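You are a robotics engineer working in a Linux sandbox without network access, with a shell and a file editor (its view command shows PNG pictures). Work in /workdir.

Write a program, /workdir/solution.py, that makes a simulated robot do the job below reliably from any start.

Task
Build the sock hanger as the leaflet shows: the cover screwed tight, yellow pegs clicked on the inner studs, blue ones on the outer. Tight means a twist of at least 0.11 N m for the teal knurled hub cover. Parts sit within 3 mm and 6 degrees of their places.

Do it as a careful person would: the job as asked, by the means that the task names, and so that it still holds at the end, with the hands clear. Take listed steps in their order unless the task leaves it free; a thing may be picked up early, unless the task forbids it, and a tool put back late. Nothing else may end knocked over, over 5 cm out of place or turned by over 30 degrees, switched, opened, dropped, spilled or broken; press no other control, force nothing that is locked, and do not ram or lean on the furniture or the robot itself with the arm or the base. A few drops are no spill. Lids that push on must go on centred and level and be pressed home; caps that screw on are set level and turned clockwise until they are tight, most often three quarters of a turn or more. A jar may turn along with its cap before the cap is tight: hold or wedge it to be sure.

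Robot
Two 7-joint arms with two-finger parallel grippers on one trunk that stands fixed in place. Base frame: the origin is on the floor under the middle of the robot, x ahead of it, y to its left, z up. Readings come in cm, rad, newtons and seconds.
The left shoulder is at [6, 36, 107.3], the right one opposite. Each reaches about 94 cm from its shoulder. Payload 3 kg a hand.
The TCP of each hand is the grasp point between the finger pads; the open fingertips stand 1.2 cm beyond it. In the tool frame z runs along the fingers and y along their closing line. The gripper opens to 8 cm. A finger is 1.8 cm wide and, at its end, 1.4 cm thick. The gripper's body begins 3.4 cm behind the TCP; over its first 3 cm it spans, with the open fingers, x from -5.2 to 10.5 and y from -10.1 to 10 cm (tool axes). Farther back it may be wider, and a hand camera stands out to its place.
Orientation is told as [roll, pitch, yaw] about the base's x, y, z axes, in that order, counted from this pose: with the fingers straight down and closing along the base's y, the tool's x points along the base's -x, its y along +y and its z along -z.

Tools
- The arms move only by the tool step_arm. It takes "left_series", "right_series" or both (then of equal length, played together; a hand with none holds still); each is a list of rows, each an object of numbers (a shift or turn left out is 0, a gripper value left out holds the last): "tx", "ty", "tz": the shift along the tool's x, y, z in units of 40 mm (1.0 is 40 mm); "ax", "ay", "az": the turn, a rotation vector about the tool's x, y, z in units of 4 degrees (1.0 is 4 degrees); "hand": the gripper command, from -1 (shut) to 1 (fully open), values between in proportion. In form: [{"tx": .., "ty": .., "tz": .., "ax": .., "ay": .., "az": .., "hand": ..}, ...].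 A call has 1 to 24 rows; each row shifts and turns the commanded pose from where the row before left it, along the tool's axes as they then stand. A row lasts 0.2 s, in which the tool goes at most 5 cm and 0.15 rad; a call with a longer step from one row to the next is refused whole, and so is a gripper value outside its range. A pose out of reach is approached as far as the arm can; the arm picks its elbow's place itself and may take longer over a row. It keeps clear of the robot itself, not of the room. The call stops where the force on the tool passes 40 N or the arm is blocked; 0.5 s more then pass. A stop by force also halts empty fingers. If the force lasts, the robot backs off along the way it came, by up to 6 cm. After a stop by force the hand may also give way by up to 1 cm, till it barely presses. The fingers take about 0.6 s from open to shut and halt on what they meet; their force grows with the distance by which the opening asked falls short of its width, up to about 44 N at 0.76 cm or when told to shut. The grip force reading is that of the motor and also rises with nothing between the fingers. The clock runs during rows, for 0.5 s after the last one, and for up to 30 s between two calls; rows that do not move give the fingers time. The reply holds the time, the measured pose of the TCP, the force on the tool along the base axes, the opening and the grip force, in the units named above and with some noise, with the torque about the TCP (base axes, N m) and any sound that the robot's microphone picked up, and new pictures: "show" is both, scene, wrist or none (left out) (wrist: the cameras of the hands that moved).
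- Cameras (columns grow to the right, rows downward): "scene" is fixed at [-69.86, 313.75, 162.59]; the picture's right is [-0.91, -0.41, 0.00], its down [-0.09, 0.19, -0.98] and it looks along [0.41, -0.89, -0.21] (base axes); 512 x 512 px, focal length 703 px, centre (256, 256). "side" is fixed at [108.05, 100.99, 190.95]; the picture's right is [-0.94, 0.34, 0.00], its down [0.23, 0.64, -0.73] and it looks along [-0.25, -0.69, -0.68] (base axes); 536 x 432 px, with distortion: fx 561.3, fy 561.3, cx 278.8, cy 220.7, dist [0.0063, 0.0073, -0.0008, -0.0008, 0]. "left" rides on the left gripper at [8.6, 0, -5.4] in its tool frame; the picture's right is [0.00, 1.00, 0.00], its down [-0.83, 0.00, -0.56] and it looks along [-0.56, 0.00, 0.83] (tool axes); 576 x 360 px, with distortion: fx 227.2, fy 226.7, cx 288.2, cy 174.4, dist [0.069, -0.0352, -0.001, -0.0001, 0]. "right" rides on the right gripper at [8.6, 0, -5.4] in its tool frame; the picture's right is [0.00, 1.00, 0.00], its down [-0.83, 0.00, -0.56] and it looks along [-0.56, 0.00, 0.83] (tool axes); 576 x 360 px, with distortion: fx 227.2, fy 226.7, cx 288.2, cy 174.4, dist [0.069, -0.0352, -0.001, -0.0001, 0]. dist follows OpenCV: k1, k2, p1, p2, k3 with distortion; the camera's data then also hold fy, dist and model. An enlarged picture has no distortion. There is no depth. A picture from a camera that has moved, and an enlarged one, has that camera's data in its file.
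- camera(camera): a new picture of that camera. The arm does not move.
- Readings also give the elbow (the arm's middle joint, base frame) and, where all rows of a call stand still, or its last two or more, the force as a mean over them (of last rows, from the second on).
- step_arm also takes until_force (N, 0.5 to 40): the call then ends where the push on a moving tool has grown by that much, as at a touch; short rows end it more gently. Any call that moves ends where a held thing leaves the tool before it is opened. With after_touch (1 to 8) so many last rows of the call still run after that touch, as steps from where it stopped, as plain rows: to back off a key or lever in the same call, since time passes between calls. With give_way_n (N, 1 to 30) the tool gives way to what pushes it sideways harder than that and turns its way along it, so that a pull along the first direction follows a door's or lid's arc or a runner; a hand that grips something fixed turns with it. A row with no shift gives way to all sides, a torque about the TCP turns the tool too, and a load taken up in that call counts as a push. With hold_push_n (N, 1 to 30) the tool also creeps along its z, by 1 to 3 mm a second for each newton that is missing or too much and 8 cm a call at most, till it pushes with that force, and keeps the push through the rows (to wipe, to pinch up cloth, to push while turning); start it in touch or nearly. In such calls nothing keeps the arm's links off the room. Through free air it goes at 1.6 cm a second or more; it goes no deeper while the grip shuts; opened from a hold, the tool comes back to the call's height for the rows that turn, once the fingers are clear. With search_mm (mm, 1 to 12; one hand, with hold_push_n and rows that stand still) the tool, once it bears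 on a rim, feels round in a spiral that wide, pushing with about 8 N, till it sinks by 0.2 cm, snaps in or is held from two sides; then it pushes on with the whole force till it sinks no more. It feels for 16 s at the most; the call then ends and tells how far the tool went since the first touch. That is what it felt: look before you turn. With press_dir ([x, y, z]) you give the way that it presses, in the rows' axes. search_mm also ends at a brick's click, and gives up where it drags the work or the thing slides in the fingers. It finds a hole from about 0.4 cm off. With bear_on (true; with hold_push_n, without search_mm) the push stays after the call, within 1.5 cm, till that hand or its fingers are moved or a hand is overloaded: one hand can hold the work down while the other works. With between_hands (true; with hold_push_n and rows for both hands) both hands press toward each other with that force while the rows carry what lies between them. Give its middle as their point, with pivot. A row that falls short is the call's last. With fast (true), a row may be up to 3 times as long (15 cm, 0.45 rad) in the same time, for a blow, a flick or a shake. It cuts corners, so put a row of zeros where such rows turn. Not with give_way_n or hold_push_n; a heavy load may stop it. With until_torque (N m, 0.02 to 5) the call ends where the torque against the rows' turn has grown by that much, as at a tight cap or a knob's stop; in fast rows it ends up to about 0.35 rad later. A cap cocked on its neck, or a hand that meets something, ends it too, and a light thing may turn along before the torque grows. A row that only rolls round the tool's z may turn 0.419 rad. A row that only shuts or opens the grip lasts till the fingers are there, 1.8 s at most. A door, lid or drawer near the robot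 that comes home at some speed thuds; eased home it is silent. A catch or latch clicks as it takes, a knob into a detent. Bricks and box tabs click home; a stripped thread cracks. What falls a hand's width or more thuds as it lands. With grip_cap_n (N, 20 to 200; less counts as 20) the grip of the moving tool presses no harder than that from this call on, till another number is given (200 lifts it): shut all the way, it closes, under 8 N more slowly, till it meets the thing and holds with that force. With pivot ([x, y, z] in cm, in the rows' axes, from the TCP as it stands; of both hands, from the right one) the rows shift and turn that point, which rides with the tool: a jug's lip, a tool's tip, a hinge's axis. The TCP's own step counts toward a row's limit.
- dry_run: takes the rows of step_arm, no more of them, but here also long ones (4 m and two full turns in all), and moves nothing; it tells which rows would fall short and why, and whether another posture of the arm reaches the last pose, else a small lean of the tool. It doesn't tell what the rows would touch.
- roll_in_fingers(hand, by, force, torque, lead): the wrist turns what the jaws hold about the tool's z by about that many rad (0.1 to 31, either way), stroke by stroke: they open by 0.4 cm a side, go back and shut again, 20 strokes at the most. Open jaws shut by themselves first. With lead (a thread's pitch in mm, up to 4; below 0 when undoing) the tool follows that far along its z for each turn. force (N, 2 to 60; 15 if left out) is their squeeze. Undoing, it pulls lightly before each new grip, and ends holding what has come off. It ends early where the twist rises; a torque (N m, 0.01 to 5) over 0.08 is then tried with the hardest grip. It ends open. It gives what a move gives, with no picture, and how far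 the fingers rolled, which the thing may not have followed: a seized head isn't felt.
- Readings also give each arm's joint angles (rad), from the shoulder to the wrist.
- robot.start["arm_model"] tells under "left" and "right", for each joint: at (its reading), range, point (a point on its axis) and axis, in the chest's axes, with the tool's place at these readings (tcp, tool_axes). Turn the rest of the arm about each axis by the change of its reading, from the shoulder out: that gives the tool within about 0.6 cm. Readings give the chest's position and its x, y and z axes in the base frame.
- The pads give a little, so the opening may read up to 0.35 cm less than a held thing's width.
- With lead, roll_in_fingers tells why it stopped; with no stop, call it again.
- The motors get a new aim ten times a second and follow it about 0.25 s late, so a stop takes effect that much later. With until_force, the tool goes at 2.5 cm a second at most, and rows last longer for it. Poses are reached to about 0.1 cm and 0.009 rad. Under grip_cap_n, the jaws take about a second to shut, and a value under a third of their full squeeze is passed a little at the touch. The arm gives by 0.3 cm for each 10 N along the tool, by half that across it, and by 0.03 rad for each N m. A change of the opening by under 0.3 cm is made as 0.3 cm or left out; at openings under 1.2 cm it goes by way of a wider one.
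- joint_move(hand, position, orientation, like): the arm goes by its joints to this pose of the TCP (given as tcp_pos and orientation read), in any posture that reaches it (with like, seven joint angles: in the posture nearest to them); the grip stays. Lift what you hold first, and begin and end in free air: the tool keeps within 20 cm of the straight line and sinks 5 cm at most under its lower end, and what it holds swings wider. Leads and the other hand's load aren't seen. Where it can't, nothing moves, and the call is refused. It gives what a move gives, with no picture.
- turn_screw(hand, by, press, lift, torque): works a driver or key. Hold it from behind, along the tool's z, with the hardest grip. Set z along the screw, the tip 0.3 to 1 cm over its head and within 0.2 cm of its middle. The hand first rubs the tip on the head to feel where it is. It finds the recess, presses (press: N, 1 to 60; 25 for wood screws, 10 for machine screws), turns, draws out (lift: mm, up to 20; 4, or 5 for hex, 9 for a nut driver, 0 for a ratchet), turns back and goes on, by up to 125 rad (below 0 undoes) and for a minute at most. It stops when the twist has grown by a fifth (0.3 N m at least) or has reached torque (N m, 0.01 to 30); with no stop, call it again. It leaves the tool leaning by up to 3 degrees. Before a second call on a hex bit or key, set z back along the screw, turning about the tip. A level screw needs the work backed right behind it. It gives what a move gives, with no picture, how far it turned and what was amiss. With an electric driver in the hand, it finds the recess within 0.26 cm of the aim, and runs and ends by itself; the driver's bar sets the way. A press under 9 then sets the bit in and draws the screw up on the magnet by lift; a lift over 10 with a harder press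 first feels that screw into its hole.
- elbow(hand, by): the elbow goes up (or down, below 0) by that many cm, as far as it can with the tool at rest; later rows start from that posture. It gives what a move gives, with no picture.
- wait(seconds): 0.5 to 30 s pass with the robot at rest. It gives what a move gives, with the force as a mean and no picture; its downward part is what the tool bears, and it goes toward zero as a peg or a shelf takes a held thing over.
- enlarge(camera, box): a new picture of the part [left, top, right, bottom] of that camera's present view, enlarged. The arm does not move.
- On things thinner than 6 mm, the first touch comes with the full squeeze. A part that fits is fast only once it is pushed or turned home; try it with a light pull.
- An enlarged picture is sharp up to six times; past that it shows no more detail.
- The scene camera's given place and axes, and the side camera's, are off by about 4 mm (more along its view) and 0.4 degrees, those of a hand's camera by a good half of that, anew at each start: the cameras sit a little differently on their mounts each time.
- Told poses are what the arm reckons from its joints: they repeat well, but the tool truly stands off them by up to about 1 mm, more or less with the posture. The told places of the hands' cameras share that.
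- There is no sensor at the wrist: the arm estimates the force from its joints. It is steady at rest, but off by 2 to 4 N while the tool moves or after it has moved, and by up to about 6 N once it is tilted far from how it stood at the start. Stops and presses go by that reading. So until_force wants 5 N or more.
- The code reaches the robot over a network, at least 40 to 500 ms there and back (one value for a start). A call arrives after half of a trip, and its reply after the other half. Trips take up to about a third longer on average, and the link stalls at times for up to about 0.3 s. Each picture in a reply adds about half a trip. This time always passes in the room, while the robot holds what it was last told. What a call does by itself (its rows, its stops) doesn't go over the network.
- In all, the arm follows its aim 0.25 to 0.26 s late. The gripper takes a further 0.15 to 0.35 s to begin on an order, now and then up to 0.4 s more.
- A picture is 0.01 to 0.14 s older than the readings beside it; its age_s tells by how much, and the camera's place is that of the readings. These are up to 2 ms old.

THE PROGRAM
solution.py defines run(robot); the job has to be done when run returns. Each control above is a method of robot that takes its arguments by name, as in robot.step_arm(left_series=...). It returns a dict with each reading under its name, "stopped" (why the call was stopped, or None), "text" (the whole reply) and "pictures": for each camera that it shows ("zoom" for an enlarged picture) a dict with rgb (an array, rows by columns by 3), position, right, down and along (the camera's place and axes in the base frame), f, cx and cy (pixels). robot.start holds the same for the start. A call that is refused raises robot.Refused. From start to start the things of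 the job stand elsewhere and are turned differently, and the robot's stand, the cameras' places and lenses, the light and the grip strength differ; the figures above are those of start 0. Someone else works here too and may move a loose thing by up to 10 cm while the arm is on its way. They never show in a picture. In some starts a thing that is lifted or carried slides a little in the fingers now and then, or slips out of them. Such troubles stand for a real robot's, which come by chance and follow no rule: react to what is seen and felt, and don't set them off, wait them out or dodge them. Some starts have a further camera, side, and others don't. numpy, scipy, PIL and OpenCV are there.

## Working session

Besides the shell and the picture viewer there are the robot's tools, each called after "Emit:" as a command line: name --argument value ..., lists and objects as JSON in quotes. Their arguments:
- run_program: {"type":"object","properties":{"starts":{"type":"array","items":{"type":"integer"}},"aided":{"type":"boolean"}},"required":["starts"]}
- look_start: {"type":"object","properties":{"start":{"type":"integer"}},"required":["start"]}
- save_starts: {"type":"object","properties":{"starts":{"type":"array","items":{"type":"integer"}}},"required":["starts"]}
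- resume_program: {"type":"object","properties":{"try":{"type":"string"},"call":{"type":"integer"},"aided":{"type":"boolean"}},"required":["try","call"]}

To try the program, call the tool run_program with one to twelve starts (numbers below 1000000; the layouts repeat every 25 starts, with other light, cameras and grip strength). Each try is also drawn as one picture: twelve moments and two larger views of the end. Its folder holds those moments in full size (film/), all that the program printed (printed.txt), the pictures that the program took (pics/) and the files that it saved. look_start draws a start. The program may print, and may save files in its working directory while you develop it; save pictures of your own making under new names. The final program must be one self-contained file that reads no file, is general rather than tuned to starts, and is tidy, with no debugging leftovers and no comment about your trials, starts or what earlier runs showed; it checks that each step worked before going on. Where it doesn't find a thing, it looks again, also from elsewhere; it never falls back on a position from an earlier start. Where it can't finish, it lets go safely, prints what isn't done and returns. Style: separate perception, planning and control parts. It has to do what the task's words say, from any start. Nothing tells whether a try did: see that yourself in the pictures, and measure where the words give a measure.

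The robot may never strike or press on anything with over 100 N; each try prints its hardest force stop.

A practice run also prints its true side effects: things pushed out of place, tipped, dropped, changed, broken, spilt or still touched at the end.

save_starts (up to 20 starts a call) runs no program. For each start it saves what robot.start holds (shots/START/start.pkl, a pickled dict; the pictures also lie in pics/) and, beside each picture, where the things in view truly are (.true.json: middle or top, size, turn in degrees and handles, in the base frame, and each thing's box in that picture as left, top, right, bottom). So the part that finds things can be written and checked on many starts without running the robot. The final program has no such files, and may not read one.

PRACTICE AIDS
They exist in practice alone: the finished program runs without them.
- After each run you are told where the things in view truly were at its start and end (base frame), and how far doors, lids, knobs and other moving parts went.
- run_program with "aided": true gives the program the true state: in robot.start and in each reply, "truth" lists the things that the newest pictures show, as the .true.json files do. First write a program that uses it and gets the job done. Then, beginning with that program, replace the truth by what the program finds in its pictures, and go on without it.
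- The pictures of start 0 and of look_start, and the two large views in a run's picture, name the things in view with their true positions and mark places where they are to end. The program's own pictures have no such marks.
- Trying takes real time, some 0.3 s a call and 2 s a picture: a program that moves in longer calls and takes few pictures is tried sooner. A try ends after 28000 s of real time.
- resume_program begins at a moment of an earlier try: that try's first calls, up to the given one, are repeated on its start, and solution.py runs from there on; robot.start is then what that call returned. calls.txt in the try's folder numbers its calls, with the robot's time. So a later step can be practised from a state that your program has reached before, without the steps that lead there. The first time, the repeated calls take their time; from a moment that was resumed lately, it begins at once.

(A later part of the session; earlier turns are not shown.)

```bash
cd /workdir && cat src/50_control.py src/55_handling.py
```

```text
# ============================================================================
# Control
# ============================================================================

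FULL_OPENING = 8.0


class Mishap(Exception):
    """A step did not go as planned; the table has to be looked over again."""


class Load:
    """A thing in the jaws, with its pose in the tool's frame."""

    def __init__(self, thing, held, grip):
        self.thing, self.held, self.grip = thing, held, grip


class Hand:
    """One arm with its gripper and camera."""

    def __init__(self, rig, side):
        self.rig, self.side = rig, side
        start = rig.reading
        self.reach = Reach(np.array(start["chest position"]) + start["arm_model"][side]["point"][0])
        self.lens = start["pictures"][side]
        self.mount, self.calibrated = np.zeros(6), False
        self.bias, self.offset, self.skew = np.zeros(3), np.zeros(3), np.eye(3)
        self.load = None

    def read(self, name):
        return self.rig.reading[f"{self.side}_{name}"]

    @property
    def position(self):
        return self.read("tcp_pos") + self.offset + self.bias

    @property
    def pose(self):
        """The tool's pose as read, brought in line with the camera's place in the last picture."""
        turn = Rotation.from_euler("xyz", self.read("orientation")).as_matrix()
        return frame(self.position, self.skew @ turn @ FINGERS_DOWN)

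    @property
    def width(self):
        return self.read("grip_width")

    @property
    def push(self):
        """The force with which the tool presses down."""
        return self.read("force")[2]

    @property
    def twisted(self):
        """Whether the upper arm has rolled so far that the shoulder's joints may run out of range."""
        return abs(self.read("joint angles")[2]) > 1.0

    @property
    def load_pose(self):
        return self.pose @ self.load.held

    def tool_for(self, pose):
        """The tool's pose that puts the load at this pose."""
        return pose @ inverse(self.load.held)

    def step(self, rows, **options):
        """Plays rows; tells whether nothing stopped them and none fell short."""
        reply = self.rig.call("step_arm", **{f"{self.side}_series": rows}, **options)
        return not reply["stopped"] and "out of reach" not in reply["text"]

    def move(self, *goals, step=4.5, opening=None, **options):
        """Goes through the poses by `step` cm a row, halting at each; tells whether nothing stopped it."""
        poses = [self.pose]
        for goal in goals:
            poses += self.reach.path(poses[-1], goal, step) + [goal]
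        poses.pop()
        for first in range(1, len(poses), 24):
            rows, last = [], poses[first - 1]
            for pose in poses[first:first + 24]:
                change = inverse(last) @ pose
                values = np.concatenate([change[:3, 3] / 4, np.degrees(rotvec(change[:3, :3])) / 4])
                rows.append(dict(zip(("tx", "ty", "tz", "ax", "ay", "az"), map(float, values))))
                if opening is not None:
                    rows[-1]["hand"] = 2 * opening / FULL_OPENING - 1
                last = pose
            if not self.step(rows, **options):
                return False
        return True

    def nudge(self, x=0.0, y=0.0, z=0.0, step=0.5):
        """Shifts the commanded pose along the base axes, whatever the tool bears on."""
        count = min(max(1, math.ceil(math.hypot(x, y, z) / step)), 23)
        shift = self.pose[:3, :3].T @ (x, y, z) / (4 * count)
        return self.step([dict(zip(("tx", "ty", "tz"), map(float, shift)))] * count + [{}])

    def settle(self, pose):
        """Brings the load to a pose as closely as the arm can."""
        if not self.move(self.tool_for(pose), step=1.5):
            raise Mishap(f"the {self.load.thing.kind} part cannot be brought to its place")
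        for _ in range(4):
            error = pose[:3, 3] - self.load_pose[:3, 3]
            if math.hypot(*error[:2]) < 0.055 and abs(error[2]) < 0.08:
                break
            self.nudge(*(0.7 * error))

    def roll(self, angle, step, **options):
        """Turns the tool about its own axis, clockwise as seen from behind it."""
        count = math.ceil(abs(angle) / step)
        return self.step([{"az": math.degrees(angle) / (4 * count)}] * count, **options)

    def untwist(self, pose):
        """Goes to a pose in free air by the joints, in the posture with the elbow straight up."""
        out = pose[:2, 3] - self.reach.shoulder[:2]
        like = [-self.reach.sign * math.atan2(out[1], out[0]), 0.2, 0.0, 2.0, 0.0, 1.0, -1.0]
        self.rig.call("joint_move", hand=self.side, position=pose[:3, 3].tolist(),
                      orientation=[0.0, 0.0, tool_angles(pose)[0]], like=like)

    def open(self, opening):
        self.step([{"hand": 2 * opening / FULL_OPENING - 1}])

    def view_of(self, picture):
        view = View(dict(picture, position=picture["position"] + self.bias), self.mount)
        view.tool = view.told @ inverse(CAMERA_IN_TOOL)
        view.blockers = [(Shape(screens=gripper_pieces(self.width)), view.tool)]
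        self.offset = self.offset + view.tool[:3, 3] - self.position
        self.skew = rotation(rotvec(view.tool[:3, :3] @ self.pose[:3, :3].T @ self.skew))
        return view

    def picture(self):
        return self.view_of(self.rig.call("camera", camera=self.side)["pictures"][self.side])

    def close_up(self, points, border=0.5):
        """An enlarged picture that holds these points."""
        camera = self.pose @ CAMERA_IN_TOOL
        wide = View(dict(self.lens, position=camera[:3, 3], right=camera[:3, 0], down=camera[:3, 1],
                         along=camera[:3, 2]), self.mount)
        pixels = np.clip(wide.project(points), 0, wide.size)
        half = np.ptp(pixels, axis=0) / 2 + border * wide.scale(np.mean(points, axis=0))
        half = wide.size / 2 * np.clip((2 * half / wide.size).max(), 1 / 6, 1)
        middle = np.clip((pixels.min(0) + pixels.max(0)) / 2, half, wide.size - half)
        corners = [int(v) for v in np.concatenate([middle - half, middle + half]).round()]
        return self.view_of(self.rig.call("enlarge", camera=self.side, box=corners)["pictures"]["zoom"])


class Rig:
    """The robot with its latest readings."""

    def __init__(self, robot):
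        self.robot, self.reading = robot, dict(robot.start)
        self.left, self.right = self.hands = Hand(self, "left"), Hand(self, "right")

    def call(self, name, **arguments):
        try:
            reply = getattr(self.robot, name)(**arguments)
        except self.robot.Refused as refusal:
            raise Mishap(f"the robot refused a call: {refusal}") from None
        self.reading.update(reply)
        return reply

    def heard(self, sound):
        return any(line.startswith("heard") and sound in line for line in self.reading["text"].splitlines())


class Sighting:
    """How a kind of part is looked for close up: how far off it may be, and what counts as seen."""

    def __init__(self, spans, sigma, least):
        self.spans, self.sigma, self.least = spans, sigma, least

    def fit(self, shape, pose, view, basis, blockers=()):
        start = search_pose(shape, pose, view, self.spans, 0.11, blockers, basis)
        fits = [fit_pose(shape, start, [view], self.sigma, blockers=blockers, basis=basis)]
        if fits[0].support < 0.8:
            fits.append(fit_pose(shape, pose, [view], self.sigma, blockers=blockers, basis=basis))
        return max(fits, key=lambda fit: fit.support)


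# A resting part may be off along its own axes; a held one slides between the pads and tips about their line.
RESTING = {
    "hub": Sighting((0.9, 0.9, 0, 0, 0, 0.1), (1, 1, 0.25, 0, 0, 0.2), 0.55),
    "arm": Sighting((0.7, 0.7, 0, 0, 0, 0.08), (2, 2, 0.05, 0, 0, 0.3), 0.62),
    "cover": Sighting((0.9, 0.9, 0, 0, 0, 0), ROUND, 0.55),
    "yellow": Sighting((0.7, 0.7, 0, 0, 0, 0.1), (1, 1, 0.05, 0.01, 0.01, 0.2), 0.55),
}
RESTING["blue"] = RESTING["yellow"]
HELD = Sighting((0.55, 0, 0.33, 0, 0.2, 0), (0.3, 0.1, 0.12, 0.01, 0.08, 0.015), 0.55)


class Handler:
    """Looking at things, taking them and putting them down."""

    # Camera places over the table as (x, y to the hand's own side); the later rounds look from elsewhere.
    SURVEY_ROUNDS = (((82, 21), (65, 21)), ((80, 42), (70, 42), (70, 4)), ((80, 10), (74, 30), (62, 8)))
    SURVEY_HEIGHT, HOVER = 108.0, 5.5

    def __init__(self, robot):
        self.rig, self.bench = Rig(robot), Bench()

    # Getting about

    def travel(self, hand, goal, opening=None):
        """Goes to a pose over whatever stands in the way, by way of the parking place if the posture needs it."""
        points = gripper_cloud(round(max(hand.width, opening or 0) + 0.1, 1))
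        if hand.load:
            points = np.vstack([points, apply(hand.load.held, hand.load.thing.shape.cloud)])
        terrain = Terrain(self.bench, self.bench.things(), 1.2)
        self.make_way(hand)
        if hand.twisted and not hand.load:
            self.park(hand)
        for _ in range(2):
            route = plan_route(hand.reach, hand.pose, goal, points, terrain)
            arrived = hand.move(*route, step=3.5 if hand.load else 4.5, opening=opening)
            if hand.load:
                self.check_grip(hand)
            if arrived:
                return
            if self.rig.reading["stopped"]:
                break
            self.park(hand)
        raise Mishap(f"the {hand.side} hand did not get to where it was sent")

    def rise(self, hand, level):
        if hand.position[2] < level:
            hand.move(shifted(hand.pose, z=level - hand.position[2]), step=3)

    def park(self, hand):
        place = np.array([58.0, 64.0 * hand.reach.sign, self.SURVEY_HEIGHT - 6])
        pose = tool_pose(place, hand.reach.middle_yaw(place) - 0.6 * hand.reach.sign)
        if np.linalg.norm(hand.position - place) > 3:
            self.rise(hand, place[2] - 8)
            hand.move(pose)
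        if abs(hand.read("joint angles")[2]) > 0.5 or np.linalg.norm(hand.position - place) > 3:
            hand.untwist(pose)

    def make_way(self, hand):
        for other in self.rig.hands:
            if other is not hand:
                self.park(other)

    # Looking

    def survey_views(self, places):
        views = []
        for hand in sorted(self.rig.hands, key=lambda hand: abs(hand.position[1])):
            self.make_way(hand)
            self.rise(hand, self.SURVEY_HEIGHT - 14)
            for x, y in places:
                pose = vantage(np.array([x, y * hand.reach.sign, self.SURVEY_HEIGHT]), math.pi, 0.6, 0)
                hand.move(pose, opening=None if hand.load else FULL_OPENING)
                views.append(hand.picture())
                if hand.load:
                    views[-1].blockers.append((hand.load.thing.shape, views[-1].tool @ hand.load.held))
        return views

    def take_stock(self):
        """Finds the hub and all parts that are still to be fitted, from more places while some are missing."""
        bench, views, found = self.bench, [], False
        held = next((hand.load.thing.kind for hand in self.rig.hands if hand.load), None)
        for places in self.SURVEY_ROUNDS:
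            views += self.survey_views(places)
            found = bench.read(Survey(views, bench.table), held)
            if found and all(len(bench.supply(kind)) + (kind == held) >= len(bench.vacant(kind)) for kind in FIT_GRIPS):
                return
        if not found:
            raise Mishap("the hub is not to be seen")

    def locate(self, thing, view, blockers=()):
        """Corrects the pose of a resting thing from a close picture."""
        sighting, basis = RESTING[thing.kind], frame((ARM_MIDDLE if thing.kind == "arm" else 0, 0, 0))
        fit = sighting.fit(thing.shape, thing.pose, view, basis, self.bench.blockers(thing) + list(blockers))
        if fit.support < sighting.least:
            raise Mishap(f"the {thing.kind} part is not where it was")
        thing.pose = fit.pose

    def locate_load(self, hand):
        """Corrects the pose of the load in the jaws; returns it as something that hides what lies behind."""
        load = hand.load
        points = apply(load.held, load.thing.shape.corners)
        view = hand.close_up(apply(hand.pose, points[points[:, 0] > -4]), 0.7)
        fit = HELD.fit(load.thing.shape, view.tool @ load.held, view, inverse(load.held))
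        if fit.support < HELD.least:
            raise Mishap(f"the {load.thing.kind} part has shifted in the jaws")
        load.held = inverse(view.tool) @ fit.pose
        return [(load.thing.shape, fit.pose)]

    def calibrate(self, hand):
        """Finds how the camera sits on its mount, from pictures of the hub from four sides."""
        hub, reach = self.bench.hub, hand.reach
        before, views, poses = hub.pose, [], []
        for turn, lean in ((1.9, 0.0), (0.5, -0.25), (-0.9, 0.0), (-2.1, 0.45)):
            yaw = reach.middle_yaw(hub.middle) + turn * reach.sign
            self.travel(hand, reach.drawn_in(shifted(vantage(hub.pose[:3, 3] + UP, yaw, lean, 16), *heading(yaw))), 5.0)
            views.append(hand.close_up(hub.corners, 0.9))
            self.locate(hub, views[-1])
            poses.append(hub.pose)
        mount, hub.pose = fit_mount(HUB, poses, views, hand.mount)
        if rate_pose(HUB, hub.pose, views, self.bench.blockers(hub)).support < 0.65:
            raise Mishap("the pictures of the hub do not agree")
        if any(other.calibrated for other in self.rig.hands):
            hand.bias = hand.bias + (0, 0, before[2, 3] - hub.pose[2, 3])
            hub.pose[2, 3] = before[2, 3]
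        self.bench.relevel(hub.pose[2, 3])
        hand.mount, hand.calibrated = mount, True

    # Taking and putting down

    def check_grip(self, hand):
        if abs(hand.width - hand.load.grip.width) > 0.3:
            raise Mishap(f"the {hand.load.thing.kind} part is not in the jaws")

    def take(self, plan, replan):
        """Looks at the thing close up and grips it; `replan` plans anew if it lies otherwise than thought."""
        for _ in range(3):
            hand, thing, grip = plan.hand, plan.thing, plan.grip
            self.travel(hand, shifted(thing.pose @ grip.pose, z=self.HOVER), grip.opening)
            before = thing.pose
            self.locate(thing, hand.close_up(thing.corners, 0.9))
            distance, angle = gap(before, thing.pose)
            if distance < 0.9 and angle < 0.12 and hand.reach.slack(thing.pose @ grip.pose) > 0.4:
                break
            plan = replan()
            if plan is None:
                raise Mishap(f"the {thing.kind} part cannot be taken where it lies")
        else:
            raise Mishap(f"the {plan.thing.kind} part does not keep its place")
        self.close_on(hand, thing, grip)
        return plan

    def close_on(self, hand, thing, grip):
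        target = thing.pose @ grip.pose
        if not hand.move(shifted(target, z=2.5), target, step=1.5, until_force=11):
            raise Mishap(f"the fingers met something over the {thing.kind} part")
        error = target[:3, 3] - hand.position
        if np.linalg.norm(error) > 0.16:
            hand.nudge(*(0.8 * error))
        hand.open(0)
        hand.load = Load(thing, inverse(hand.pose) @ thing.pose, grip)
        if thing in self.bench.loose:
            self.bench.loose.remove(thing)
        self.check_grip(hand)

    def let_go(self, hand, lift=3.5):
        opening = hand.load.grip.opening
        hand.load = None
        hand.open(opening)
        hand.move(shifted(hand.pose, z=lift), step=2)

    def put_down(self, hand, goal):
        thing = hand.load.thing
        self.travel(hand, hand.tool_for(shifted(goal, z=0.8)))
        hand.move(hand.tool_for(shifted(goal, z=-0.03)), step=0.4, until_force=9)
        thing.pose = goal
        if thing is not self.bench.hub:
            self.bench.loose.append(thing)
        self.let_go(hand)

    def fitter(self, kind):
        return self.rig.left if kind == "arm" else self.rig.right

    def set_aside(self, thing, site):
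        """Lays a loose thing where it is out of the way and within easy reach."""
        def replan():
            terrain = Terrain(self.bench, self.bench.things(thing), 0.2)
            spots = free_spots(self.bench, self.fitter(thing.kind), thing, site)
            hands = [hand for hand in self.rig.hands if hand.calibrated] or self.rig.hands
            return plan_transfer(hands, thing, CARRY_GRIPS[thing.kind], spots, terrain, terrain)

        plan = replan()
        if plan is None:
            return False
        plan = self.take(plan, replan)
        self.put_down(plan.hand, plan.goal)
        return True
```

```bash
cd /workdir && cat src/60_job.py; echo ------; cat dev/dbg.py; echo -----; cat dev/slip.py; echo ----; cat dev/mk.sh; cat dev/sum.py
```

```text
# ============================================================================
# The job
# ============================================================================


class Assembly(Handler):
    """The steps of the leaflet, each checked before the next one begins."""

    PATIENCE = 14
    STROKE, FINAL_STROKE, LIGHT_PUSH, FIRM_PUSH = 5.1, 0.75, 12.0, 28.0
    # Where to aim beside the seen place of a pin or stud, one try after the other.
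    MISSES = ((0, 0, 0), (0, 0, 0), (0.15, 0, 0), (-0.15, 0, 0), (0, 0.15, 0), (0, -0.15, 0))

    def __init__(self, robot):
        super().__init__(robot)
        self.sited = self.tight = self.inspected = False

    def next_step(self):
        bench, (left, right) = self.bench, self.rig.hands
        if not self.sited:
            return self.site_hub
        for hand in (right, left):
            if not hand.calibrated:
                return functools.partial(self.calibrate, hand)
        if bench.vacant("arm"):
            return self.fit_arm
        if bench.vacant("cover"):
            return self.fit_cover
        if not self.tight:
            return self.tighten
        for colour in STUDS:
            if bench.vacant(colour):
                return functools.partial(self.fit_peg, colour)
        return None if self.inspected else self.inspect

    def work(self):
        """Goes on till the hanger is built; returns the last mishap if it has to give up."""
        mishap = None
        for _ in range(self.PATIENCE):
            try:
                self.recover()
                for step in iter(self.next_step, None):
                    step()
                return None
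            except Mishap as error:
                mishap = error
                print(f"Starting over from what is done: {error}.")
        return mishap

    def recover(self):
        """Frees the hands and finds out how everything lies."""
        for hand in self.rig.hands:
            if hand.load and (hand.load.thing is self.bench.hub or hand.width < 0.5 * hand.load.grip.width):
                self.let_go(hand)
        self.take_stock()
        for hand in self.rig.hands:
            if hand.load:
                spots = free_spots(self.bench, hand, hand.load.thing, self.bench.hub.pose)
                spots = [spot[0] for spot in spots if hand.reach.strain(hand.tool_for(spot[0])) < math.inf]
                if not spots:
                    raise Mishap("there is no room to put a part down")
                self.put_down(hand, spots[0])
        left, right = (hand.reach for hand in self.rig.hands)
        if site_cost(self.bench, left, right, self.bench.hub.pose, standing_room(self.bench)) == math.inf:
            self.sited = False

    def finish(self):
        for hand in self.rig.hands:
            if hand.load:
                hand.move(shifted(hand.pose, z=self.bench.table - hand.position[2]), step=1, until_force=8)
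                self.let_go(hand)
            self.park(hand)

    def undone(self):
        names = {"arm": "arms", "cover": "cover", "yellow": "yellow pegs", "blue": "blue pegs"}
        items = [f"{name} ({len(self.bench.vacant(kind))} missing)" for kind, name in names.items() if self.bench.vacant(kind)]
        return items + ["tightening the cover"] * (not self.tight) + ["the last check"] * (not self.inspected)

    # Step 1: the hub

    def clear(self, points, site):
        """Sets aside the loose things that lie under these points."""
        for thing in list(self.bench.loose):
            if not Terrain(self.bench, [thing], 0.8).bare(points) and not self.set_aside(thing, site):
                raise Mishap(f"the {thing.kind} part is in the way and cannot be moved")

    def site_hub(self):
        site = plan_site(self.bench, self.rig.left.reach, self.rig.right.reach)
        if site is None:
            raise Mishap("there is no room for the hanger")
        self.move_hanger(site)
        self.sited = True

    def move_hanger(self, goal):
        """Brings the hub with all that is on it to another pose, just clear of the table."""
        bench, hub = self.bench, self.bench.hub
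        own = apply(inverse(hub.pose), footprint([hub] + bench.fitted()))
        turn, shift = wrap(yaw_of(goal) - yaw_of(hub.pose)), goal[:3, 3] - hub.pose[:3, 3]
        way = [shifted(hub.pose @ flat_frame(0, 0, 0, t * turn), *(t * shift)) for t in np.linspace(0, 1, 25)]
        self.clear(np.vstack([apply(pose, own) for pose in (way if bench.filled else [goal])]), goal)

        def replan():
            terrain = Terrain(bench, bench.others(), 0.4)
            grips = CARRY_GRIPS["hub"] if bench.vacant("cover") else HANGER_GRIPS
            hands = self.rig.hands if bench.vacant("cover") else [self.rig.right]
            return plan_transfer(hands, hub, grips, [(goal, 0.0, None)], terrain, terrain)

        plan = replan()
        if plan is None:
            raise Mishap("the hub cannot be moved")
        hand = self.take(plan, replan).hand
        goal = shifted(goal, z=hub.pose[2, 3] - goal[2, 3])
        if bench.filled:
            moved = hand.move(shifted(hand.pose, z=0.3), hand.tool_for(shifted(goal, z=0.3)), hand.tool_for(goal), step=1.5)
            hub.pose = shifted(hand.load_pose, z=goal[2, 3] - hand.load_pose[2, 3])
            self.let_go(hand, self.HOVER)
            if not moved:
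                raise Mishap("the hanger was stopped on its way")
            hub.pose = goal
            self.locate(hub, hand.close_up(hub.corners, 0.9))
        else:
            self.put_down(hand, goal)

    # Step 2: the arms

    def take_part(self, kind):
        """Takes the loose part that is easiest to fit; returns the plan, or None if none can go straight to its place."""
        hand = self.fitter(kind)
        if not self.bench.supply(kind):
            raise Mishap(f"no {kind} part is to be seen")
        plan = cheapest(plan_fitting(self.bench, hand, thing) for thing in self.bench.supply(kind))
        return plan and self.take(plan, lambda: plan_fitting(self.bench, hand, plan.thing))

    def fetch(self, things):
        """Lays the first of these things that can be moved at a better place."""
        if not any(self.set_aside(thing, self.bench.hub.pose) for thing in things):
            raise Mishap("no part can be brought within reach")

    def fit_arm(self):
        bench, hub = self.bench, self.bench.hub
        plan = self.take_part("arm")
        if plan is None:
            near = [thing for thing in bench.loose if distance_to(thing, hub.middle) < STAR_RADIUS + 1]
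            return self.fetch(near + sorted(bench.supply("arm"), key=lambda arm: arm.middle[0]))
        hand, spoke = plan.hand, plan.spoke
        self.travel(hand, hand.tool_for(shifted(bench.seat("arm", spoke), z=1.35)))
        for miss in self.MISSES:
            self.locate(hub, hand.close_up(hub.corners, 0), self.locate_load(hand))
            if inverse(hand.load.held)[0, 3] < HUB_RADIUS - PIN_CIRCLE + FINGER_HALF + 0.05:
                raise Mishap("the arm is held too near its hole")
            if self.drop_on_pin(hand, bench.seat("arm", spoke) @ frame(miss)):
                break
        else:
            raise Mishap("the arm does not go onto its pin")
        self.let_go(hand, 4)
        arm = Thing("arm", bench.seat("arm", spoke))
        view = hand.close_up(np.vstack([hub.corners, arm.corners]), 0)
        self.locate(hub, view, [(ARM, arm.pose)])
        self.check_seat(arm, spoke, view, (0.3, 0.3, 0.3, 0.02, 0.05, 0.05))

    def drop_on_pin(self, hand, seat):
        """Lowers the held arm onto its pin; if it stays on top, lifts it again and says so."""
        hand.settle(shifted(seat, z=1.1))
        start = hand.load_pose[2, 3] - seat[2, 3]
        hand.nudge(z=0.55 - start, step=1)
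        self.check_grip(hand)
        if hand.load_pose[2, 3] - seat[2, 3] > 0.76:
            hand.nudge(z=0.8, step=1)
            return False
        hand.nudge(z=-0.52, step=0.3)
        return True

    def check_seat(self, thing, spoke, view, sigma):
        """Marks a place as filled if the picture shows the part sitting in it."""
        fit = fit_pose(thing.shape, thing.pose, [view], sigma, blockers=self.bench.blockers(thing))
        distance, angle = gap(self.bench.seat(thing.kind, spoke) if thing.kind == "arm" else thing.pose, fit.pose)
        if fit.support < 0.5 or distance > 0.3 or angle > 0.1:
            raise Mishap(f"the {thing.kind} part does not sit in its place")
        self.bench.filled.add((thing.kind, spoke))

    # Step 3: the cover

    def stroke_start(self, hand, point):
        """The tool's pose at a point, with the wrist wound back for a long clockwise turn."""
        return tool_pose(point, hand.reach.middle_yaw(point) + self.STROKE / 2)

    def fit_cover(self):
        bench, hub = self.bench, self.bench.hub
        plan = self.take_part("cover")
        if plan is None:
            return self.fetch(bench.supply("cover"))
        hand = plan.hand
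        tool = self.stroke_start(hand, hub.pose[:3, 3] + (5.3 + KNOB_HOLD) * UP)
        self.travel(hand, shifted(tool, *(5 * heading(tool_angles(tool)[0]))))
        self.locate(hub, hand.close_up(hub.corners, 0), self.locate_load(hand))
        top = flat_frame(*hub.pose[:3, 3] + (POST_TOP + 0.3) * UP, yaw_of(hand.load_pose))
        hand.move(hand.tool_for(shifted(top, z=1)))
        hand.settle(top)
        hand.nudge(z=THREAD_START - 0.15 - (hand.load_pose[2, 3] - hub.pose[2, 3]), step=0.4)
        self.check_grip(hand)
        if hand.load_pose[2, 3] - hub.pose[2, 3] > THREAD_START + 0.35:
            hand.nudge(z=2)
            raise Mishap("the cover does not go onto the post")
        bench.filled.add(("cover", 0))
        self.screw(hand, self.STROKE, self.LIGHT_PUSH)

    def screw(self, hand, angle, push):
        """One clockwise stroke while pressing down, which holds the hub fast on the table; then lets go."""
        hand.step([{}] * 4, hold_push_n=push)
        hand.roll(angle, min(0.22, angle / 12), hold_push_n=push, until_torque=0.7)
        hand.nudge(z=max(hand.push - 2, 0) / 20)
        self.let_go(hand, 1.2)

    def tighten(self):
        """Screws the cover down till it drags the hub round against a firm press on the table."""
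        bench, hub, hand = self.bench, self.bench.hub, self.rig.right
        self.clear(footprint([Thing("arm", hub.pose @ flat_frame(0, 0, 0, yaw) @ spoke_frame(0))
                              for yaw in np.radians(np.arange(0, 360, 5))]), hub.pose)
        firm, last_height = False, math.inf
        for _ in range(12):
            point = hub.pose[:3, 3] + (THREAD_START + KNOB_HOLD + 2.2) * UP
            self.travel(hand, self.stroke_start(hand, point), 4.6)
            view, before = hand.close_up(hub.corners, 0.5), yaw_of(hub.pose)
            cover = self.locate_screwed(view)
            height = cover.pose[2, 3] - hub.pose[2, 3] - ARM_SIDE
            if firm and height < 0.2 and abs(wrap(yaw_of(hub.pose) - before, math.pi / 3)) > 0.2:
                self.tight = True
                return self.take_stock()
            firm, last_height = not firm and (height < 0.1 or height > last_height - 0.07), height
            cover.pose = frame(cover.pose[:3, 3])
            self.close_on(hand, cover, knob_grip(tool_angles(hand.pose)[0]))
            self.screw(hand, *((self.FINAL_STROKE, self.FIRM_PUSH) if firm else (self.STROKE, self.LIGHT_PUSH)))
        raise Mishap("the cover does not get tight")

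    def locate_screwed(self, view):
        """Finds the cover on its post, and the hub with its arms under it."""
        hub = self.bench.hub
        start = shifted(frame(hub.pose[:3, 3]), z=(ARM_SIDE + THREAD_START) / 2)
        start = search_pose(COVER, start, view, (0.9, 0.9, 0.3, 0, 0, 0), 0.15)
        fit = fit_pose(COVER, start, [view], (0.3, 0.3, 0.4, 0.005, 0.005, 0))
        if fit.support < 0.55:
            raise Mishap("the cover is not on the post")
        blockers = [(COVER, fit.pose)]
        start = flat_frame(*fit.pose[:2, 3], hub.pose[2, 3], yaw_of(hub.pose))
        start = search_pose(STAR, start, view, (0, 0, 0, 0, 0, math.pi / 6), 0.08, blockers)
        hub.pose = fit_pose(STAR, start, [view], (0.1, 0.1, 0.1, 0, 0, 0.2), blockers=blockers).pose
        return Thing("cover", fit.pose)

    # Steps 4 and 5: the pegs

    def fit_peg(self, colour):
        bench, hand = self.bench, self.fitter(colour)
        plan = self.take_part(colour)
        if plan is None:
            pose = plan_turn(bench, hand, colour)
            return self.fetch(bench.supply(colour)) if pose is None else self.move_hanger(pose)
        arm = Thing("arm", bench.seat("arm", plan.spoke))
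        on_arm = inverse(arm.pose) @ plan.goal
        self.travel(hand, hand.tool_for(shifted(plan.goal, z=2.2)))
        for miss in self.MISSES:
            around = apply(arm.pose @ on_arm, box(-3.5, 3.5, -1, 1, -ARM_SIDE, 0))
            self.locate(arm, hand.close_up(around), self.locate_load(hand))
            if self.snap_on(hand, arm.pose @ on_arm @ frame(miss)):
                break
        else:
            raise Mishap("the peg does not click onto its stud")
        askew = wrap(yaw_of(arm.pose) - yaw_of(bench.seat("arm", plan.spoke)))
        if abs(askew) > 0.012:
            straight = arm.pose @ flat_frame(0, 0, 0, -askew)
            hand.move(straight @ inverse(arm.pose) @ hand.pose, step=0.2)
            arm.pose = straight
        self.let_go(hand)
        peg = Thing(colour, arm.pose @ on_arm)
        self.check_seat(peg, plan.spoke, hand.close_up(peg.corners, 1.0), (0.3, 0.3, 0.3, 0.05, 0.05, 0.1))

    def snap_on(self, hand, seat):
        """Presses the held peg onto its stud till it clicks; if it does not, lifts it again and says so."""
        hand.settle(shifted(seat, z=1.2))
        aim = hand.load_pose[2, 3] - seat[2, 3]
        for depth in np.arange(-0.35, -1.4, -0.15):
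            hand.nudge(z=depth - aim, step=0.25)
            aim, clicked = depth, self.rig.heard("snap")
            if clicked or hand.push > 26:
                break
        hand.nudge(z=hand.load_pose[2, 3] - seat[2, 3] - aim)
        self.check_grip(hand)
        if not clicked:
            hand.move(hand.tool_for(shifted(seat, z=2.2)), step=1)
        return clicked

    # The last check

    def inspect(self):
        self.inspected = True


def run(robot):
    job = Assembly(robot)
    mishap = job.work()
    job.finish()
    print(f"Not done: {', '.join(job.undone())} ({mishap})." if mishap else "The sock hanger is built.")
------

# ---- dev logging ----
import time as _time, traceback as _tb
np.set_printoptions(precision=2,suppress=True,linewidth=200)
def xyyaw(p): return np.array([*p[:3,3],np.degrees(yaw_of(p))])
def tw(p): return np.concatenate([p[:3,3],np.degrees(rotvec(p[:3,:3]))])
_KNOWN=('t:','left_','right_','chest','left joints','right joints')
def extra(r): return ' | '.join(l for l in r['text'].split('\n') if not l.startswith(_KNOWN+('stops so far',)))
_log=open('log.txt','w'); _print=print; _S={'n':0,'t':0,'rig':None}
def log(*a): _print(*a,file=_log,flush=True)
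def print(*a): log('!!',_S['n'],_S['t'],*a)
_names={id(HUB):'hub',id(ARM):'arm',id(COVER):'cover',id(PEG):'peg',id(STAR):'star',id(BOARD):'board'}
def dump(view,items,tag='',blockers=()):
    sc=1.5
    im=cv2.resize(view.rgb[...,::-1],None,fx=sc,fy=sc,interpolation=cv2.INTER_CUBIC)
    for sh,pose in items:
        p=sh.trace(view,pose,blockers,spacing=5)[2]
        for u in view.project(apply(pose,p)):
            cv2.circle(im,tuple(((u+0.5)*sc*8-4).round().astype(int)),7,(0,0,255),-1,cv2.LINE_AA,3)
    cv2.imwrite('ov%04d_%s.jpg'%(_S['n'],tag),im)
_call=Rig.call
def _logged_call(self,name,**a):
    r=_call(self,name,**a); _S['n']+=1; _S['t']=r.get('t'); _S['rig']=self
    if name not in ('camera','enlarge'):
        for h in self.hands:
            if f'{h.side}_series' in a or a.get('hand')==h.side:
                log(f"    {_S['n']} t={r['t']} {h.side[0]}{len(a.get(h.side+'_series',[]))} p={h.position} a={np.array(tool_angles(h.pose))} F={np.array(h.read('force'))} Mz={h.read('moment')[2]} w={h.width} j={np.array(h.read('joint angles')).round(1)}",extra(r))
    return r
Rig.call=_logged_call
_sfit=Sighting.fit
def _logged_fit(self,shape,pose,view,basis,blockers=()):
    f=_sfit(self,shape,pose,view,basis,blockers); held=self is HELD
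    log(f"  FIT {_S['n']} {'held' if held else 'rest'} {_names[id(shape)]} s={f.support:.2f} n={f.count} at={xyyaw(f.pose)} d={tw(inverse(pose@basis)@f.pose@basis)}")
    if f.support<0.72 or (held and (shape is not PEG or gap(pose,f.pose)[0]>0.2)): dump(view,[(shape,f.pose)],_names[id(shape)],blockers)
    return f
Sighting.fit=_logged_fit
def _wrap(cls,name,after=None):
    f=getattr(cls,name)
    def g(self,*a,**k):
        log(f"> {name} {_S['n']} t={_S['t']}",*[x if isinstance(x,(str,int,float)) else getattr(x,'side',getattr(x,'kind','')) for x in a])
        r=f(self,*a,**k)
        if after: after(self,r,*a)
        return r
    setattr(cls,name,g)
def _stock(self,r,*a):
    b=self.bench; log('  STOCK table',round(b.table,2),'hub',xyyaw(b.hub.pose),'board',b.board and xyyaw(b.board.pose),'edge',b.top[:,0].min().round(1),'backdrop',MAP_POINTS[b.backdrop>0][:,0].min() if b.backdrop.any() else None)
    log('   ',' '.join(f"{t.kind[0]}{np.array([*t.middle[:2],math.degrees(yaw_of(t.pose))]).round(1)}" for t in b.loose))
_wrap(Handler,'take_stock',_stock)
_wrap(Handler,'calibrate',lambda s,r,h:log('  MOUNT',h.side,(h.mount*[1,1,1,100,100,100]).round(3).tolist(),'bias',h.bias,'hub',xyyaw(s.bench.hub.pose)))
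_wrap(Handler,'take',lambda s,r,*a:log('  TOOK',r.thing.kind,r.hand.side,'spoke',r.spoke,'grip',np.array([*r.grip.pose[:3,3],*tool_angles(r.grip.pose)]),'goal',xyyaw(r.goal),'cost',round(r.cost,2)))
for _n in ('set_aside','put_down'): _wrap(Handler,_n)
for _n in ('site_hub','move_hanger','fit_arm','fit_cover','tighten','screw','fit_peg','inspect','recover','finish'): _wrap(Assembly,_n)
_cs=Assembly.check_seat
def _logged_seat(self,thing,spoke,view,sigma):
    f=fit_pose(thing.shape,thing.pose,[view],sigma,blockers=self.bench.blockers(thing))
    log(f"  SEAT {_S['n']} {thing.kind} {spoke} s={f.support:.2f}",tw(inverse(self.bench.seat('arm',spoke) if thing.kind=='arm' else thing.pose)@f.pose))
    try: return _cs(self,thing,spoke,view,sigma)
    except Mishap: dump(view,[(thing.shape,f.pose)],'seat'); raise
Assembly.check_seat=_logged_seat
_ls=Assembly.locate_screwed
def _logged_screwed(self,view):
    c=_ls(self,view); log(f"  SCREWED {_S['n']} cover",c.pose[:3,3],'hub',xyyaw(self.bench.hub.pose),'h',round(c.pose[2,3]-self.bench.hub.pose[2,3],3)); dump(view,[(COVER,c.pose),(STAR,self.bench.hub.pose)],'screwed'); return c
Assembly.locate_screwed=_logged_screwed
_run=run
def run(robot):
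    try: _run(robot)
    except Exception: log(_tb.format_exc()); raise
def truth_line(tr):
    hub=[t for t in tr if 'hanger hub' in t['name']]
    if not hub: return ''
    h=hub[0]; out=[]
    for t in tr:
        if 'arm' in t['name'] and 'hanger' in t['name'] and math.dist(t['centre'][:2],h['centre'][:2])<15:
            out.append((round((t['yaw']-h['yaw'])%360),(t['yaw']-h['yaw']+30)%60-30))
    return f"hub {h['centre']} {h['yaw']} arms "+' '.join(f'{a}:{b:+.0f}' for a,b in sorted(out))
_call2=Rig.call
def _truth_call(self,name,**a):
    r=_call2(self,name,**a)
    if name in ('camera','enlarge') and r.get('truth'):
        import json
        with open('truth.jsonl','a') as f: f.write(json.dumps({'n':_S['n'],'truth':r['truth']})+'\n')
        s=truth_line(r['truth'])
        if s: log('  TRUTH',_S['n'],s)
    return r
Rig.call=_truth_call
-----

# ---- practice-only drop injector ----
import random as _random
_rng=_random.Random()
DROP={'arm':0.0,'cover':0.0,'yellow':0.0,'blue':0.0}; _D={'armed':False,'left':99,'seeded':False}
_travel=Handler.travel
def _drop_travel(self,hand,goal,opening=None):
    if not _D['seeded']:
        _D['seeded']=True; _rng.seed(int(hand.lens['rgb'].sum()))
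    _D['armed']=bool(hand.load) and _D['left']>0 and _rng.random()<DROP.get(hand.load.thing.kind,0) and hand
    try: return _travel(self,hand,goal,opening)
    finally: _D['armed']=False
Handler.travel=_drop_travel
_step=Hand.step
def _drop_step(self,rows,**o):
    if _D['armed'] is self and len(rows)>4:
        _D['armed']=False; _D['left']-=1
        k=_rng.randrange(1,len(rows)-2); rows=[dict(r) for r in rows[:k+3]]
        rows[k]['hand']=2*(self.width+1.2)/8-1
        _step(self,rows,**o); log('  DROP',_S['n'],self.load.thing.kind,'row',k,self.position)
        _step(self,[{'hand':-1}]); self.rig.reading['stopped']='dropped'
        return False
    return _step(self,rows,**o)
Hand.step=_drop_step
----
#!/bin/bash
# mk.sh experiment.py : build solution.py from src + dbg + experiment
cd /workdir; cat src/*.py dev/dbg.py "$@" > solution.py; python3 -m py_compile solution.py
import sys,glob,re
for d in sorted(glob.glob(f'/workdir/runs/{sys.argv[1]}_*')):
    L=open(d+'/log.txt').read().split('\n'); print('==',d.split('/')[-1])
    for l in L:
        if l.startswith('!!') or 'Error' in l or 'stopped in' in l or 'out of reach' in l or ('heard' in l and 'snap' not in l) or 'left the' in l:
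            print('  ',re.sub(r'F=.*j=\[[^]]*\]','',l.strip())[:int(sys.argv[2]) if len(sys.argv)>2 else 170])
```

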